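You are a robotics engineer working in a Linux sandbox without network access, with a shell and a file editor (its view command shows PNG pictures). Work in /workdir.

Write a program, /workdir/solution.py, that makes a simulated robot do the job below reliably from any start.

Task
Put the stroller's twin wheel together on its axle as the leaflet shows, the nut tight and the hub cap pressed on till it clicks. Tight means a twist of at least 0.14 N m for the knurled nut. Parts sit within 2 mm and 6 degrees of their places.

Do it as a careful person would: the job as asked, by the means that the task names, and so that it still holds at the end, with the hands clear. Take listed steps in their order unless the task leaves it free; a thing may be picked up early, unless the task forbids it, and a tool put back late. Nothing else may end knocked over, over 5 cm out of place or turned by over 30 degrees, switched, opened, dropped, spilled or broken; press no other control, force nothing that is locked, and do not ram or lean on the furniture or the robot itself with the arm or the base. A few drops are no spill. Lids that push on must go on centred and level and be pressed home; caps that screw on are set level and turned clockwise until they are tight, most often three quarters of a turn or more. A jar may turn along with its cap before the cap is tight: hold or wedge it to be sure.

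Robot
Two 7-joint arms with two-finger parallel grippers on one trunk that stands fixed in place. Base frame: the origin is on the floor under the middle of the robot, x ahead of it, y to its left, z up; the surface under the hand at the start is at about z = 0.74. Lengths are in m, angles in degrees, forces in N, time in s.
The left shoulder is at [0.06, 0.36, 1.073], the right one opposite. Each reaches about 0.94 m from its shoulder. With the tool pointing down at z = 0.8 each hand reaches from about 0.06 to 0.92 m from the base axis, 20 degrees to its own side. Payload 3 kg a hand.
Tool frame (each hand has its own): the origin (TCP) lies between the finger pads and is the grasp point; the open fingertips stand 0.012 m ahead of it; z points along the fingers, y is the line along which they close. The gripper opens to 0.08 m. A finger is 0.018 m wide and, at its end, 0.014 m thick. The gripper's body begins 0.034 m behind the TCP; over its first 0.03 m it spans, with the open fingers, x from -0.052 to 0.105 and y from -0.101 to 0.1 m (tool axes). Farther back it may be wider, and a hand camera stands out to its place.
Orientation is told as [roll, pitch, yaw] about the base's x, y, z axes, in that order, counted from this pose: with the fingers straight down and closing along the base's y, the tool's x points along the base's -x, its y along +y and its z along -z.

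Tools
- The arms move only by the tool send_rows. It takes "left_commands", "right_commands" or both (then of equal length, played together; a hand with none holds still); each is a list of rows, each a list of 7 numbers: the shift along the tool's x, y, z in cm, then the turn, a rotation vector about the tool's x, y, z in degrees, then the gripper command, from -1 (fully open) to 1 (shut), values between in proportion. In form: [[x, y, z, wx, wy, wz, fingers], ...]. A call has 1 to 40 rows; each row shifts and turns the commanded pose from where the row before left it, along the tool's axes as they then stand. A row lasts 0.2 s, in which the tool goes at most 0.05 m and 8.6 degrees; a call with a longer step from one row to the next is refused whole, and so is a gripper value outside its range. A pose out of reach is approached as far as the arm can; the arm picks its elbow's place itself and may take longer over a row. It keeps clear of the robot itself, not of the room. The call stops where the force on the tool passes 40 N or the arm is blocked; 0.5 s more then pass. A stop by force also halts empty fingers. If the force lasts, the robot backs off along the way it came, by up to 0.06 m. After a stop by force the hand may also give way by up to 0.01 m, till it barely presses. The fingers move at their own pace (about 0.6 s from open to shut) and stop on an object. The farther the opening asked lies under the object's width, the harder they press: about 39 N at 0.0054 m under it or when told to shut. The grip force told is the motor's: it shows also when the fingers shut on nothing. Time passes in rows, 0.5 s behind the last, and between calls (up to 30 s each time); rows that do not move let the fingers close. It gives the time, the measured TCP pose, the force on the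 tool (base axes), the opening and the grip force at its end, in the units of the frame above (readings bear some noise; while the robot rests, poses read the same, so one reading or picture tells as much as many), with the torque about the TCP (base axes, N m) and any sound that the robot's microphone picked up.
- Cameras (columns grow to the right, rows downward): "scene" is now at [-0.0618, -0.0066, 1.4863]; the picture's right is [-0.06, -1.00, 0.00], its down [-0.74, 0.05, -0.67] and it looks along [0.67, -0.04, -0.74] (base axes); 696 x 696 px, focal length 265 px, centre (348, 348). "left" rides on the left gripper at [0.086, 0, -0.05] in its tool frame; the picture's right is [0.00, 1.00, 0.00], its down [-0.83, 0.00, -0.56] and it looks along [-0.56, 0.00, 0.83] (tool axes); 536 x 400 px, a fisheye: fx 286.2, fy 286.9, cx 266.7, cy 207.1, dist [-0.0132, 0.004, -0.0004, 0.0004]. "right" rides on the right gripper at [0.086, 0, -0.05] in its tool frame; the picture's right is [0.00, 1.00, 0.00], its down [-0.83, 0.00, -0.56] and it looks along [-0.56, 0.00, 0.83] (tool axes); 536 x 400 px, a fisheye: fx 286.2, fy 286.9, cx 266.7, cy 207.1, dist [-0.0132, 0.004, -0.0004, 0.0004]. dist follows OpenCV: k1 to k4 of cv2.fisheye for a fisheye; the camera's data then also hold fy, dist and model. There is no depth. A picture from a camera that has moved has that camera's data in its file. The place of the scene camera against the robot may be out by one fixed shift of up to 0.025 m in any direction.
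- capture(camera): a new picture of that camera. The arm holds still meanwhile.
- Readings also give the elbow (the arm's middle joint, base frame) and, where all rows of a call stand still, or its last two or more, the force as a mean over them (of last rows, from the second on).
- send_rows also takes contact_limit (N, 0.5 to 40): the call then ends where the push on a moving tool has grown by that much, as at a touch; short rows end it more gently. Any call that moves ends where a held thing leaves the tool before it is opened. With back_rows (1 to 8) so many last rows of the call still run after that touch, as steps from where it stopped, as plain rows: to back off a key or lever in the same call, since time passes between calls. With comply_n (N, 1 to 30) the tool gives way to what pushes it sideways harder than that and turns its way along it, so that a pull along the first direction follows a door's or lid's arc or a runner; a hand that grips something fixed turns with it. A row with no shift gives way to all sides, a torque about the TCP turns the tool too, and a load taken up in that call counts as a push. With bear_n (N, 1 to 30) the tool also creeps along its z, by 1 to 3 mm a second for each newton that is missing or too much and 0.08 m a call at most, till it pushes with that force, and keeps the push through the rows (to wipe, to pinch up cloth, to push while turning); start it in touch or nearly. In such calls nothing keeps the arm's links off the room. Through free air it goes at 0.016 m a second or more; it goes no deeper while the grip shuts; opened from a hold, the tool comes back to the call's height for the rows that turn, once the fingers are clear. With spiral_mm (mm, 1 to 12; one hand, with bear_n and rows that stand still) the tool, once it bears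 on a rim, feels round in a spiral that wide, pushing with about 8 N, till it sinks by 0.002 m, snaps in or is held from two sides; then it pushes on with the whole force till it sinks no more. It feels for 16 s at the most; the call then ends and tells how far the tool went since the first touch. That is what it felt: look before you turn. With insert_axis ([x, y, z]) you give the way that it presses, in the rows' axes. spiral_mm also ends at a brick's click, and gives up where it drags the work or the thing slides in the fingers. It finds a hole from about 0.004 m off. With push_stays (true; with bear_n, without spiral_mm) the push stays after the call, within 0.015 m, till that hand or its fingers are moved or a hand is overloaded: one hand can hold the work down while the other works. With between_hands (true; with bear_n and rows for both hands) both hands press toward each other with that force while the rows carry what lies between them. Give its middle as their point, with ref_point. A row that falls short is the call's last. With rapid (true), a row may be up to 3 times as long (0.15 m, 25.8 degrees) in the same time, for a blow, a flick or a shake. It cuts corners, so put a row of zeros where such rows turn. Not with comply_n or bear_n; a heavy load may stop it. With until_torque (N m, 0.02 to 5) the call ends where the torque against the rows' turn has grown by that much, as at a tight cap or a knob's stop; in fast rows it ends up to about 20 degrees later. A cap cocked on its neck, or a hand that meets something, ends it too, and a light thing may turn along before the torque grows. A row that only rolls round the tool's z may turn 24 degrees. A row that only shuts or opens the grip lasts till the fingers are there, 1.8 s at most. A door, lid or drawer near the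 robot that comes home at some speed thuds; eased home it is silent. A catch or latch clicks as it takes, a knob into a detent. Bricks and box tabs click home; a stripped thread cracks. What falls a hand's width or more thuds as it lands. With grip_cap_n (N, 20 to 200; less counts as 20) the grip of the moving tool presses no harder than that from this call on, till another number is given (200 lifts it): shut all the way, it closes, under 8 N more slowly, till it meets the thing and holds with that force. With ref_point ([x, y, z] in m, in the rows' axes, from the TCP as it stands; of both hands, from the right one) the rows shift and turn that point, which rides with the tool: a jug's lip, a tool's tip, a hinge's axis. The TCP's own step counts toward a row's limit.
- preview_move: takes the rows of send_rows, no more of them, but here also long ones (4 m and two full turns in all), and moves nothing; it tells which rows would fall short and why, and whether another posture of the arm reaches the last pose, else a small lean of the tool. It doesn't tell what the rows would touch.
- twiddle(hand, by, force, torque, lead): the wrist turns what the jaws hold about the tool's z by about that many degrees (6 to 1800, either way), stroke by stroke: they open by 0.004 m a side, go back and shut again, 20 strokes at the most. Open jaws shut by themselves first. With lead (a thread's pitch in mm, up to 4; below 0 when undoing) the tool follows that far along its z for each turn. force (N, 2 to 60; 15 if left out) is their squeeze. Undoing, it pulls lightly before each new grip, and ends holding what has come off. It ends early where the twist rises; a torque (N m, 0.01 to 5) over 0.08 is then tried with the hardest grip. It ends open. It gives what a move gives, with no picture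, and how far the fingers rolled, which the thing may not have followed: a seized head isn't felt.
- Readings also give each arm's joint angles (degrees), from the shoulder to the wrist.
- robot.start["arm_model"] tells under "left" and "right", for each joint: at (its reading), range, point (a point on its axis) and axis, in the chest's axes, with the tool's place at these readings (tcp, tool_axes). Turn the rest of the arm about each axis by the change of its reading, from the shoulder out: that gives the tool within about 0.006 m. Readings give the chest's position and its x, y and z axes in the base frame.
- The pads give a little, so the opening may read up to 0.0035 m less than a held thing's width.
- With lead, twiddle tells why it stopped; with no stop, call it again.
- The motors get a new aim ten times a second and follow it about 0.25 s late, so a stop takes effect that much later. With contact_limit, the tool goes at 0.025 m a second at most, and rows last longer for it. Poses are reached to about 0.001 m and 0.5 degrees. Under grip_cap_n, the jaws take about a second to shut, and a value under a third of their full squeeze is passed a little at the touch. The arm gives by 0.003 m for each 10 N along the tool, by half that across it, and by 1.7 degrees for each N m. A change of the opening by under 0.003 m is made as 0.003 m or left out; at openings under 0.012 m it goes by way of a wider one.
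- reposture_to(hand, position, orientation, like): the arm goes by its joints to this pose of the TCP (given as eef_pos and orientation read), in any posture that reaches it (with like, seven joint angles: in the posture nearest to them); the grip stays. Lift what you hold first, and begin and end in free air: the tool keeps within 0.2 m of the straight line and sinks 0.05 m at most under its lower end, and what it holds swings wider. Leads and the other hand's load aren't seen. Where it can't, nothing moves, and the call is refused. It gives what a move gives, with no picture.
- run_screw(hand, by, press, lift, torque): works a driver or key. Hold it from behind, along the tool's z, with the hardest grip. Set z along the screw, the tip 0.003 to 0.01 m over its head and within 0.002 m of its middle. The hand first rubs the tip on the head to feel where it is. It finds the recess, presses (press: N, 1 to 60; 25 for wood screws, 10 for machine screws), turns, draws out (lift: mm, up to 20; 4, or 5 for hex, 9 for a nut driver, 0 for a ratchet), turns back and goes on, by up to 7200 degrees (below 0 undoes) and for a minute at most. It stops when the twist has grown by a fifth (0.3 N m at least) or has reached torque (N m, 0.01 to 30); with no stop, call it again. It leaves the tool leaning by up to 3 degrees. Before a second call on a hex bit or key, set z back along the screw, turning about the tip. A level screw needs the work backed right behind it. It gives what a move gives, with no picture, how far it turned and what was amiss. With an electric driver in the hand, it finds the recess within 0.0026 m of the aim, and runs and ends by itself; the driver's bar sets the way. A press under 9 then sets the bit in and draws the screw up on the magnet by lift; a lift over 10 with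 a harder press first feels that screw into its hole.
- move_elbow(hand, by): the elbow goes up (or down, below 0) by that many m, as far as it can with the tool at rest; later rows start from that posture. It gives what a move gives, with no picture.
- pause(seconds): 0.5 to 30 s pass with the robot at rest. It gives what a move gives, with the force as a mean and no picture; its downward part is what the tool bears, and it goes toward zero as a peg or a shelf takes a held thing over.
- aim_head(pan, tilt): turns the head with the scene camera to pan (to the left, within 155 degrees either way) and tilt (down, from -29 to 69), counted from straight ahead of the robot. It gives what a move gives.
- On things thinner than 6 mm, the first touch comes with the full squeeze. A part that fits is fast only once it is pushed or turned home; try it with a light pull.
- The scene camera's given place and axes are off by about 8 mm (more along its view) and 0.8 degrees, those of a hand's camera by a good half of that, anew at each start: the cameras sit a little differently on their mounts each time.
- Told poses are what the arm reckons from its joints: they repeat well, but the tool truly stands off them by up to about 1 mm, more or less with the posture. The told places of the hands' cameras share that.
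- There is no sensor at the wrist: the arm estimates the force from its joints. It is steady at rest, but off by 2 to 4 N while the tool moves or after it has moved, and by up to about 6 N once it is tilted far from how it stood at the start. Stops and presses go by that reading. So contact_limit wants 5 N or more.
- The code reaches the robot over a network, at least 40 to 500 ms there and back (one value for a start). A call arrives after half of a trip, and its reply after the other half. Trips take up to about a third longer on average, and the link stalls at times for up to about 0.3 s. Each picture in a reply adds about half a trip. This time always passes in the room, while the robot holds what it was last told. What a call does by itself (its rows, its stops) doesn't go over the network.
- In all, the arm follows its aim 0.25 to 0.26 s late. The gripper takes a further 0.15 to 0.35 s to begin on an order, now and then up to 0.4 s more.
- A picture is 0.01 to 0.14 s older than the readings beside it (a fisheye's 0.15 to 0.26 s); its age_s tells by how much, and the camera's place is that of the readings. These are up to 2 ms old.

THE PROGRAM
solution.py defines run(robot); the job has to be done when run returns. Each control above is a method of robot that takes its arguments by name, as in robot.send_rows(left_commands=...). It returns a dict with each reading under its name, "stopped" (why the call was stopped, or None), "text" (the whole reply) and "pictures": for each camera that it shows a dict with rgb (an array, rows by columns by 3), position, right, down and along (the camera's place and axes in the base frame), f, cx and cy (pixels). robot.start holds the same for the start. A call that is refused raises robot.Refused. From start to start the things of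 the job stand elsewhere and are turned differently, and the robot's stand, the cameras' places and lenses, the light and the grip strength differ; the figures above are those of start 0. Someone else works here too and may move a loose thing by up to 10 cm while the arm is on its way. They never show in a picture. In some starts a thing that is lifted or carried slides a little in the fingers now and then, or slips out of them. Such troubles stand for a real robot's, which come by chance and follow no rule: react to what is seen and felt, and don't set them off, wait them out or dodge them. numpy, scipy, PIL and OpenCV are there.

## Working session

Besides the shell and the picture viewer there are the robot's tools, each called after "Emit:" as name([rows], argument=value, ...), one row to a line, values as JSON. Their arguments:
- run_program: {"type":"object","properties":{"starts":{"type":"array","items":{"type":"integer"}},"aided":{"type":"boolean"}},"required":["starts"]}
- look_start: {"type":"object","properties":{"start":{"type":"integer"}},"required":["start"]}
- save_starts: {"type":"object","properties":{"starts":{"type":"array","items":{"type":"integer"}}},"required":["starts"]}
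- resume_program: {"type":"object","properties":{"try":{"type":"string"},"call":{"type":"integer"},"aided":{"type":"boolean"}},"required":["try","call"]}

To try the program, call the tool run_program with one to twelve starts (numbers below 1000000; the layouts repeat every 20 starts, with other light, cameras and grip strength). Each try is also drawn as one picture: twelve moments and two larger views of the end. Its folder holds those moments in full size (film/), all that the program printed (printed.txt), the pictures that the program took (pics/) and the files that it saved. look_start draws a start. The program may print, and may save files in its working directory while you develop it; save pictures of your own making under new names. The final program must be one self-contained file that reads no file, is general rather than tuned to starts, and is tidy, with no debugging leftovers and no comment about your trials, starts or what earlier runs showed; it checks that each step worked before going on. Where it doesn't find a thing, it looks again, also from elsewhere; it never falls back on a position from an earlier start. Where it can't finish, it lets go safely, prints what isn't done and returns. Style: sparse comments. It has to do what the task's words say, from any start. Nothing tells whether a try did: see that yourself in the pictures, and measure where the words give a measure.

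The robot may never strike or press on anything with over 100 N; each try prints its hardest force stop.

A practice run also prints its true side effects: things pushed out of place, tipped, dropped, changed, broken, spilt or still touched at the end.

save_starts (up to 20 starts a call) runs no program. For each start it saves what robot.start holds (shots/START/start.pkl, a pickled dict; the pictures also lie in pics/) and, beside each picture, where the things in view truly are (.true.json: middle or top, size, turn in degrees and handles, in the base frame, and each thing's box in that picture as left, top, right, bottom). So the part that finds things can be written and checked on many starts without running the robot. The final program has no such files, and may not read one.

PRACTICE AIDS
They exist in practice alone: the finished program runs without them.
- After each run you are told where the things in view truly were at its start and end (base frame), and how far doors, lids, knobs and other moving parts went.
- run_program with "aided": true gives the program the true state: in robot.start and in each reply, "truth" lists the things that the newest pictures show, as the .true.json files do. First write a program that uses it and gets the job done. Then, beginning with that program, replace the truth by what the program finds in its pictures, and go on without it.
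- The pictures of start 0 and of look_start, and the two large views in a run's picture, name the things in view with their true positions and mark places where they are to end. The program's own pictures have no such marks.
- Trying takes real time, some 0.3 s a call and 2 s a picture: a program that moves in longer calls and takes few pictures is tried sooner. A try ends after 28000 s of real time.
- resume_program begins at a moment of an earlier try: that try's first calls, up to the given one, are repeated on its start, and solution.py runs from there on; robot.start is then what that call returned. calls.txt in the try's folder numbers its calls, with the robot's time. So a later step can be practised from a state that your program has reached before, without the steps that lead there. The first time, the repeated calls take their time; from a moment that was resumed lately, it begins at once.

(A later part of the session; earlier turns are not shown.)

Emit:
run_program(starts=[1001,1002,1004,1005,1007,1008,1010,1011,1014,1016], aided=true)

```text
start 1001: the program ran to its end; ended at 1489 s after 989 calls; force stops 0; side effects: none; picture: runs/053_start1001/film.png
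truly, at the start (base frame, m): axle wheel middle [0.606, -0.086, 0.807], turned -99.0 degrees; brake ring middle [0.693, 0.039, 0.754], turned 87.0 degrees; nylon washer middle [0.623, 0.16, 0.759], turned -90.0 degrees; ball bearing middle [0.693, 0.195, 0.761], turned -90.0 degrees; spacer sleeve middle [0.802, 0.23, 0.761], turned -105.0 degrees; ball bearing middle [0.693, 0.255, 0.761], turned -90.0 degrees; nylon washer middle [0.623, 0.215, 0.759], turned -90.0 degrees; loose wheel middle [0.781, -0.239, 0.763], turned 85.0 degrees; nylon washer middle [0.623, 0.27, 0.759], turned -90.0 degrees; leg bracket middle [0.796, 0.035, 0.766], turned -68.0 degrees; knurled nut middle [0.612, 0.027, 0.756], turned 64.0 degrees; hub cap middle [0.547, -0.372, 0.762], turned 131.0 degrees; blue work board middle [0.708, -0.065, 0.749], turned -90.0 degrees; twin wheel leaflet middle [0.983, -0.093, 0.873], turned -93.0 degrees
truly, at the end (base frame, m): axle wheel middle [0.609, -0.086, 0.807], turned -100.0 degrees; brake ring middle [0.609, -0.086, 0.78], turned 61.0 degrees; loose wheel middle [0.609, -0.086, 0.838], turned 125.0 degrees; leg bracket middle [0.609, -0.085, 0.805], turned -102.0 degrees; knurled nut middle [0.609, -0.086, 0.862], turned 33.0 degrees; hub cap middle [0.609, -0.086, 0.859], turned -16.0 degrees; blue work board middle [0.709, -0.066, 0.749], turned -90.0 degrees
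The twin wheel is assembled, with the nut tight and the cap clicked on.
cpu 49 s; flags: #99 p22  brake ring slipped out of the fingers | #350 p62  leg bracket slipped out of the fingers | #532 p95  loose wheel slipped out of the fingers | #648 p118  knurled nut is not where it was | #688 p125  knurled nut slipped out of the fingers | #925 p152  h spirals 0

start 1002: the program ran to its end; ended at 1454 s after 973 calls; force stops 0; side effects: none; picture: runs/053_start1002/film.png
truly, at the start (base frame, m): axle wheel middle [0.718, -0.015, 0.807], turned -90.0 degrees; brake ring middle [0.551, 0.048, 0.744], turned 43.0 degrees; nylon washer middle [0.673, 0.21, 0.759], turned -90.0 degrees; ball bearing middle [0.743, 0.245, 0.761], turned -90.0 degrees; spacer sleeve middle [0.796, 0.276, 0.761], turned 178.0 degrees; ball bearing middle [0.743, 0.305, 0.761], turned -90.0 degrees; nylon washer middle [0.673, 0.265, 0.759], turned -90.0 degrees; loose wheel middle [0.846, -0.212, 0.763], turned -175.0 degrees; nylon washer middle [0.673, 0.32, 0.759], turned -90.0 degrees; leg bracket middle [0.848, 0.108, 0.766], turned 85.0 degrees; knurled nut middle [0.571, -0.108, 0.746], turned -165.0 degrees; hub cap middle [0.629, -0.355, 0.765], turned -158.0 degrees; blue work board middle [0.758, -0.015, 0.749], turned -90.0 degrees
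truly, at the end (base frame, m): axle wheel middle [0.719, -0.01, 0.807], turned -94.0 degrees; brake ring middle [0.719, -0.01, 0.78], turned 152.0 degrees; loose wheel middle [0.72, -0.01, 0.838], turned -91.0 degrees; nylon washer middle [0.72, -0.01, 0.853], turned 174.0 degrees; leg bracket middle [0.719, -0.009, 0.805], turned -59.0 degrees; knurled nut middle [0.719, -0.01, 0.862], turned 51.0 degrees; hub cap middle [0.72, -0.01, 0.859], turned -115.0 degrees
The twin wheel is assembled, with the nut tight and the cap clicked on.
cpu 46 s; flags: #95 p22  brake ring slipped out of the fingers | #322 p63  leg bracket is not where it was | #359 p70  leg bracket slipped out of the fingers | #539 p101  loose wheel slipped out of the fingers | #670 p126  knurled nut slipped out of the fingers | #918 p150  h spirals 2

start 1004: the program ran to its end; ended at 1739 s after 1164 calls; force stops 0; side effects: sw bracket was dropped, not set down; sw wheel was dropped, not set down; sw nut was dropped, not set down; picture: runs/053_start1004/film.png
truly, at the start (base frame, m): axle wheel middle [0.618, -0.065, 0.807], turned -90.0 degrees; brake ring middle [0.621, 0.081, 0.754], turned -56.0 degrees; nylon washer middle [0.573, 0.16, 0.759], turned -90.0 degrees; ball bearing middle [0.643, 0.195, 0.761], turned -90.0 degrees; spacer sleeve middle [0.756, 0.191, 0.761], turned 159.0 degrees; ball bearing middle [0.643, 0.255, 0.761], turned -90.0 degrees; nylon washer middle [0.573, 0.215, 0.759], turned -90.0 degrees; loose wheel middle [0.693, -0.265, 0.763], turned -70.0 degrees; nylon washer middle [0.573, 0.27, 0.759], turned -90.0 degrees; leg bracket middle [0.779, 0.041, 0.766], turned -103.0 degrees; knurled nut middle [0.515, -0.097,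 0.756], turned -42.0 degrees; hub cap middle [0.531, -0.42, 0.765], turned -70.0 degrees; blue work board middle [0.658, -0.065, 0.749], turned -90.0 degrees; twin wheel leaflet middle [0.947, -0.069, 0.873], turned -92.0 degrees
truly, at the end (base frame, m): axle wheel middle [0.409, 0.054, 0.797], turned -91.0 degrees; brake ring middle [0.409, 0.054, 0.77], turned -80.0 degrees; loose wheel middle [0.41, 0.054, 0.828], turned 30.0 degrees; nylon washer middle [0.41, 0.054, 0.843], turned -62.0 degrees; leg bracket middle [0.409, 0.055, 0.795], turned -94.0 degrees; knurled nut middle [0.462, -0.133, 0.753], turned -14.0 degrees; hub cap middle [0.531, -0.42, 0.765], turned -70.0 degrees; blue work board middle [0.658, -0.065, 0.749], turned -90.0 degrees
Not finished: the knurled nut could not be put in its place. Still to go on: knurled nut, hub cap.
cpu 70 s; flags: #101 p22  brake ring slipped out of the fingers | #318 p66  washer slipped out of the fingers | #349 p71  washer slipped out of the fingers | #477 p94  spacer sleeve slipped out of the fingers | #560 p107  leg bracket slipped out of the fingers | #585 p114  le spirals 1

start 1005: the program ran to its end; ended at 1765 s after 1179 calls; force stops 0; side effects: none; picture: runs/053_start1005/film.png
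truly, at the start (base frame, m): axle wheel middle [0.604, -0.003, 0.807], turned 89.0 degrees; brake ring middle [0.434, 0.047, 0.744], turned -163.0 degrees; nylon washer middle [0.573, 0.21, 0.759], turned -90.0 degrees; ball bearing middle [0.643, 0.245, 0.761], turned -90.0 degrees; spacer sleeve middle [0.598, 0.166, 0.761], turned -71.0 degrees; ball bearing middle [0.643, 0.305, 0.761], turned -90.0 degrees; nylon washer middle [0.573, 0.265, 0.759], turned -90.0 degrees; loose wheel middle [0.667, -0.205, 0.763], turned 30.0 degrees; nylon washer middle [0.573, 0.32, 0.759], turned -90.0 degrees; leg bracket middle [0.766, 0.194, 0.766], turned 86.0 degrees; knurled nut middle [0.514, -0.13, 0.756], turned 51.0 degrees; hub cap middle [0.489, -0.317, 0.76], turned -166.0 degrees; blue work board middle [0.658, -0.015, 0.749], turned -90.0 degrees; twin wheel leaflet middle [0.944, -0.038, 0.873], turned -92.0 degrees
truly, at the end (base frame, m): axle wheel middle [0.41, 0.025, 0.797], turned 85.0 degrees; brake ring middle [0.409, 0.025, 0.77], turned -118.0 degrees; loose wheel middle [0.409, 0.025, 0.828], turned -4.0 degrees; nylon washer middle [0.41, 0.025, 0.843], turned 168.0 degrees; leg bracket middle [0.41, 0.027, 0.795], turned -110.0 degrees; knurled nut middle [0.41, 0.025, 0.852], turned 156.0 degrees; hub cap middle [0.409, 0.025, 0.849], turned -138.0 degrees
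The twin wheel is assembled, with the nut tight and the cap clicked on.
cpu 62 s; flags: #99 p22  brake ring slipped out of the fingers | #436 p84  leg bracket slipped out of the fingers | #661 p120  loose wheel slipped out of the fingers | #821 p147  knurled nut slipped out of the fingers | #1049 p170  hub cap slipped out of the fingers spirals 0

start 1007: the program ran to its end; ended at 1650 s after 1099 calls; force stops 0; side effects: none; picture: runs/053_start1007/film.png
truly, at the start (base frame, m): axle wheel middle [0.6, -0.04, 0.807], turned -87.0 degrees; brake ring middle [0.689, 0.077, 0.754], turned -84.0 degrees; nylon washer middle [0.623, 0.16, 0.759], turned -90.0 degrees; ball bearing middle [0.693, 0.195, 0.761], turned -90.0 degrees; spacer sleeve middle [0.757, 0.193, 0.761], turned 20.0 degrees; ball bearing middle [0.693, 0.255, 0.761], turned -90.0 degrees; nylon washer middle [0.623, 0.215, 0.759], turned -90.0 degrees; loose wheel middle [0.791, -0.229, 0.763], turned 84.0 degrees; nylon washer middle [0.623, 0.27, 0.759], turned -90.0 degrees; leg bracket middle [0.829, 0.069, 0.766], turned -107.0 degrees; knurled nut middle [0.489, -0.099, 0.746], turned 118.0 degrees; hub cap middle [0.683, -0.373, 0.765], turned 93.0 degrees; blue work board middle [0.708, -0.065, 0.749], turned -90.0 degrees
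truly, at the end (base frame, m): axle wheel middle [0.602, -0.034, 0.807], turned -97.0 degrees; brake ring middle [0.602, -0.034, 0.78], turned -115.0 degrees; loose wheel middle [0.602, -0.034, 0.838], turned 108.0 degrees; nylon washer middle [0.602, -0.034, 0.853], turned -138.0 degrees; leg bracket middle [0.602, -0.032, 0.805], turned -101.0 degrees; knurled nut middle [0.602, -0.034, 0.862], turned 60.0 degrees; hub cap middle [0.602, -0.034, 0.859], turned 124.0 degrees; blue work board middle [0.709, -0.064, 0.749], turned -90.0 degrees
The twin wheel is assembled, with the nut tight and the cap clicked on.
cpu 58 s; flags: #96 p22  brake ring slipped out of the fingers | #166 p35  washer slipped out of the fingers | #288 p56  spacer sleeve slipped out of the fingers | #408 p74  leg bracket slipped out of the fingers | #635 p112  loose wheel slipped out of the fingers | #790 p137 spirals 0

start 1008: the program ran to its end; ended at 2551 s after 1901 calls; force stops 0; side effects: none; picture: runs/053_start1008/film.png
truly, at the start (base frame, m): axle wheel middle [0.576, 0.07, 0.804], turned 138.0 degrees; brake ring middle [0.546, -0.105, 0.744], turned 91.0 degrees; nylon washer middle [0.673, 0.21, 0.759], turned -90.0 degrees; ball bearing middle [0.743, 0.245, 0.761], turned -90.0 degrees; spacer sleeve middle [0.721, 0.191, 0.761], turned -102.0 degrees; ball bearing middle [0.743, 0.305, 0.761], turned -90.0 degrees; nylon washer middle [0.673, 0.265, 0.759], turned -90.0 degrees; loose wheel middle [0.807, -0.179, 0.763], turned 89.0 degrees; nylon washer middle [0.673, 0.32, 0.759], turned -90.0 degrees; leg bracket middle [0.854, 0.155, 0.766], turned 85.0 degrees; knurled nut middle [0.697, -0.113, 0.756], turned 59.0 degrees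; hub cap middle [0.619, -0.378, 0.765], turned 66.0 degrees; blue work board middle [0.758, -0.015, 0.749], turned -90.0 degrees; twin wheel leaflet middle [1.027, -0.112, 0.873], turned -89.0 degrees
truly, at the end (base frame, m): axle wheel middle [0.45, 0.08, 0.797], turned 136.0 degrees; brake ring middle [0.558, 0.063, 0.766], turned 94.0 degrees; nylon washer middle [0.673, 0.21, 0.759], turned -90.0 degrees; ball bearing middle [0.743, 0.245, 0.761], turned -90.0 degrees; spacer sleeve middle [0.721, 0.191, 0.761], turned -102.0 degrees; ball bearing middle [0.743, 0.305, 0.761], turned -90.0 degrees; nylon washer middle [0.673, 0.265, 0.759], turned -90.0 degrees; loose wheel middle [0.706, -0.268, 0.763], turned 89.0 degrees; nylon washer middle [0.673, 0.32, 0.759], turned -90.0 degrees; leg bracket middle [0.854, 0.155, 0.766], turned 85.0 degrees; knurled nut middle [0.697, -0.113, 0.756], turned 59.0 degrees; hub cap middle [0.619, -0.378, 0.765], turned 66.0 degrees; blue work board middle [0.758, -0.015, 0.749], turned -90.0 degrees
File "solution.py", line 1103, in move
    return self.send(steps + [np.zeros(6)] * rest, **options)
           ~~~~~~~~~^^^^^^^^^^^^^^^^^^^^^^^^^^^^^^^^^^^^^^^^^
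  File "solution.py", line 1076, in send
    stopped = self.call(self.robot.send_rows, **{f"{self.hand}_commands": rows[first:first + 40]}, **options)
  File "solution.py", line 1057, in call
    reply = control(**arguments)
  File "solution.py", line 2008, in call
    if _S['n'] > _S.get('limit', 1600): raise TimeoutError('call limit')
                                        ^^^^^^^^^^^^^^^^^^^^^^^^^^^^^^^^
TimeoutError: call limit

cpu 96 s; flags: #139 p27  brake ring slipped out of the fingers | #385 p81  brake ring is not to be found | #638 p135  brake ring is not to be found | #889 p189  brake ring is not to be found | #1148 p247  brake ring is not to be found | #1279 p278 re is no room to set the ax spirals 0

start 1010: the program ran to its end; ended at 1846 s after 1127 calls; force stops 0; side effects: none; picture: runs/053_start1010/film.png
truly, at the start (base frame, m): axle wheel middle [0.533, -0.069, 0.804], turned -85.0 degrees; brake ring middle [0.654, 0.076, 0.754], turned -54.0 degrees; nylon washer middle [0.623, 0.16, 0.759], turned -90.0 degrees; ball bearing middle [0.693, 0.195, 0.761], turned -90.0 degrees; spacer sleeve middle [0.753, 0.18, 0.761], turned -69.0 degrees; ball bearing middle [0.693, 0.255, 0.761], turned -90.0 degrees; nylon washer middle [0.623, 0.215, 0.759], turned -90.0 degrees; loose wheel middle [0.755, -0.157, 0.763], turned -152.0 degrees; nylon washer middle [0.623, 0.27, 0.759], turned -90.0 degrees; leg bracket middle [0.838, 0.1, 0.766], turned -93.0 degrees; knurled nut middle [0.618, -0.21, 0.756], turned -90.0 degrees; hub cap middle [0.651, -0.435, 0.765], turned -170.0 degrees; blue work board middle [0.708, -0.065, 0.749], turned -90.0 degrees
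truly, at the end (base frame, m): axle wheel middle [0.415, -0.001, 0.797], turned -121.0 degrees; brake ring middle [0.415, -0.001, 0.77], turned -112.0 degrees; loose wheel middle [0.415, -0.001, 0.828], turned -160.0 degrees; nylon washer middle [0.415, -0.001, 0.843], turned -174.0 degrees; leg bracket middle [0.416, 0.0, 0.795], turned -136.0 degrees; knurled nut middle [0.415, -0.001, 0.852], turned -13.0 degrees; hub cap middle [0.415, -0.001, 0.849], turned 130.0 degrees; blue work board middle [0.708, -0.065, 0.749], turned -90.0 degrees
truly, parts that move: shoe proofer bottle trigger turns from 0 (shut) to 20 (open) degrees: -0 at the start, -0 to -0 on the way, -0 at the end
The twin wheel is assembled, with the nut tight and the cap clicked on.
cpu 66 s; flags: #132 p27  brake ring slipped out of the fingers | #361 p64  leg bracket slipped out of the fingers | #548 p97  loose wheel slipped out of the fingers | #690 p122  knurled nut slipped out of the fingers | #1007 p162  hub cap slipped out of the fingers spirals 7

start 1011: the program ran to its end; ended at 1624 s after 1120 calls; force stops 0; side effects: none; picture: runs/053_start1011/film.png
truly, at the start (base frame, m): axle wheel middle [0.668, -0.065, 0.807], turned -90.0 degrees; brake ring middle [0.574, 0.067, 0.754], turned 75.0 degrees; nylon washer middle [0.623, 0.16, 0.759], turned -90.0 degrees; ball bearing middle [0.693, 0.195, 0.761], turned -90.0 degrees; spacer sleeve middle [0.835, 0.196, 0.761], turned -113.0 degrees; ball bearing middle [0.693, 0.255, 0.761], turned -90.0 degrees; nylon washer middle [0.623, 0.215, 0.759], turned -90.0 degrees; loose wheel middle [0.77, -0.257, 0.763], turned -116.0 degrees; nylon washer middle [0.623, 0.27, 0.759], turned -90.0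 degrees; leg bracket middle [0.81, 0.02, 0.766], turned 80.0 degrees; knurled nut middle [0.513, -0.081, 0.746], turned 68.0 degrees; hub cap middle [0.592, -0.379, 0.765], turned 150.0 degrees; blue work board middle [0.708, -0.065, 0.749], turned -90.0 degrees
truly, at the end (base frame, m): axle wheel middle [0.46, 0.083, 0.797], turned -94.0 degrees; brake ring middle [0.46, 0.083, 0.77], turned 78.0 degrees; loose wheel middle [0.461, 0.083, 0.828], turned -77.0 degrees; nylon washer middle [0.461, 0.083, 0.843], turned -133.0 degrees; leg bracket middle [0.46, 0.084, 0.795], turned -54.0 degrees; knurled nut middle [0.46, 0.083, 0.852], turned -86.0 degrees; hub cap middle [0.461, 0.083, 0.849], turned -157.0 degrees; blue work board middle [0.708, -0.065, 0.749], turned -90.0 degrees
The twin wheel is assembled, with the nut tight and the cap clicked on.
cpu 52 s; flags: #96 p22  brake ring slipped out of the fingers | #463 p90  leg bracket slipped out of the fingers | #677 p124  loose wheel slipped out of the fingers | #829 p149  knurled nut slipped out of the fingers | #1061 p172  hub cap slipped out of the fingers spirals 1

start 1014: the program ran to its end; ended at 1832 s after 1070 calls; force stops 0; side effects: none; picture: runs/053_start1014/film.png
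truly, at the start (base frame, m): axle wheel middle [0.668, -0.069, 0.807], turned -89.0 degrees; brake ring middle [0.543, 0.052, 0.751], turned -71.0 degrees; nylon washer middle [0.62, 0.156, 0.759], turned -89.0 degrees; ball bearing middle [0.689, 0.192, 0.761], turned -89.0 degrees; spacer sleeve middle [0.775, 0.277, 0.761], turned 136.0 degrees; ball bearing middle [0.689, 0.252, 0.761], turned -89.0 degrees; nylon washer middle [0.619, 0.211, 0.759], turned -89.0 degrees; loose wheel middle [0.804, -0.271, 0.763], turned 91.0 degrees; nylon washer middle [0.618, 0.266, 0.759], turned -89.0 degrees; leg bracket middle [0.81, 0.033, 0.766], turned -76.0 degrees; knurled nut middle [0.551, -0.094, 0.752], turned -87.0 degrees; hub cap middle [0.677, -0.448, 0.765], turned -109.0 degrees; blue work board middle [0.708, -0.068, 0.749], turned -89.0 degrees
truly, at the end (base frame, m): axle wheel middle [0.668, -0.066, 0.807], turned -88.0 degrees; brake ring middle [0.668, -0.066, 0.78], turned 177.0 degrees; loose wheel middle [0.668, -0.067, 0.838], turned 148.0 degrees; nylon washer middle [0.668, -0.067, 0.853], turned -167.0 degrees; leg bracket middle [0.669, -0.065, 0.805], turned -102.0 degrees; knurled nut middle [0.668, -0.066, 0.862], turned -38.0 degrees; hub cap middle [0.668, -0.067, 0.859], turned -65.0 degrees; blue work board middle [0.709, -0.068, 0.749], turned -89.0 degrees
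truly, parts that move: shoe proofer bottle trigger turns from 0 (shut) to 20 (open) degrees: -0 at the start, -0 to -0 on the way, -0 at the end
The twin wheel is assembled, with the nut tight and the cap clicked on.
cpu 60 s; flags: #96 p22  brake ring slipped out of the fingers | #343 p62  leg bracket slipped out of the fingers | #360 p67  leg bracket is not where it was | #538 p100  loose wheel slipped out of the fingers | #681 p125  knurled nut slipped out of the fingers | #735 p136  t spirals 0

start 1016: the program ran to its end; ended at 1974 s after 1056 calls; force stops 0; side effects: none; picture: runs/053_start1016/film.png
truly, at the start (base frame, m): axle wheel middle [0.489, -0.058, 0.805], turned -65.0 degrees; brake ring middle [0.564, 0.094, 0.754], turned -70.0 degrees; nylon washer middle [0.573, 0.16, 0.759], turned -90.0 degrees; ball bearing middle [0.643, 0.195, 0.761], turned -90.0 degrees; spacer sleeve middle [0.735, 0.327, 0.761], turned -74.0 degrees; ball bearing middle [0.643, 0.255, 0.761], turned -90.0 degrees; nylon washer middle [0.573, 0.215, 0.759], turned -90.0 degrees; loose wheel middle [0.682, -0.278, 0.763], turned -179.0 degrees; nylon washer middle [0.573, 0.27, 0.759], turned -90.0 degrees; leg bracket middle [0.781, -0.068, 0.766], turned 78.0 degrees; knurled nut middle [0.625, -0.049, 0.756], turned -16.0 degrees; hub cap middle [0.581, -0.434, 0.765], turned -73.0 degrees; blue work board middle [0.658, -0.065, 0.749], turned -90.0 degrees
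truly, at the end (base frame, m): axle wheel middle [0.422, -0.106, 0.797], turned -87.0 degrees; brake ring middle [0.422, -0.106, 0.77], turned -147.0 degrees; loose wheel middle [0.422, -0.106, 0.828], turned -157.0 degrees; nylon washer middle [0.422, -0.106, 0.843], turned -156.0 degrees; leg bracket middle [0.421, -0.104, 0.795], turned -86.0 degrees; knurled nut middle [0.422, -0.106, 0.852], turned 89.0 degrees; hub cap middle [0.422, -0.106, 0.849], turned -6.0 degrees; blue work board middle [0.658, -0.065, 0.749], turned -90.0 degrees
truly, parts that move: shoe proofer bottle trigger turns from 0 (shut) to 20 (open) degrees: -0 at the start, -0 to -0 on the way, -0 at the end
The twin wheel is assembled, with the nut tight and the cap clicked on.
cpu 50 s; flags: #129 p27  brake ring slipped out of the fingers | #383 p70  leg bracket slipped out of the fingers | #419 p75  leg bracket slipped out of the fingers | #609 p108  loose wheel slipped out of the fingers | #754 p133 !!  ['right hand out of reach, approached as f spirals 6
```

```bash
cd /workdir; ls; wc -l src/*.py; cat dev/lg.sh; ls -d */ | head -80
```

```text
dev
pics
runs
shots
solution.py
src
src_040
src_047
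src_old
start0
  401 src/10_vision.py
  348 src/20_find.py
  197 src/30_bench.py
  227 src/40_arm.py
  152 src/50_plan.py
  642 src/60_job.py
 1967 total
#!/bin/bash
# usage: lg.sh run from_call to_call [width]
awk -v a=$2 -v b=$3 '{n=substr($2,2)+0; if(n>=a && n<=b) print}' /workdir/runs/$1/log.txt | sed -e 's/the commanded pose is now.*//' -e 's/^ *[0-9]* //' -e 's/ q0.00//' | tr -s ' ' | cut -c1-${4:-170}
dev/
pics/
runs/
shots/
src/
src_040/
src_047/
src_old/
start0/
```

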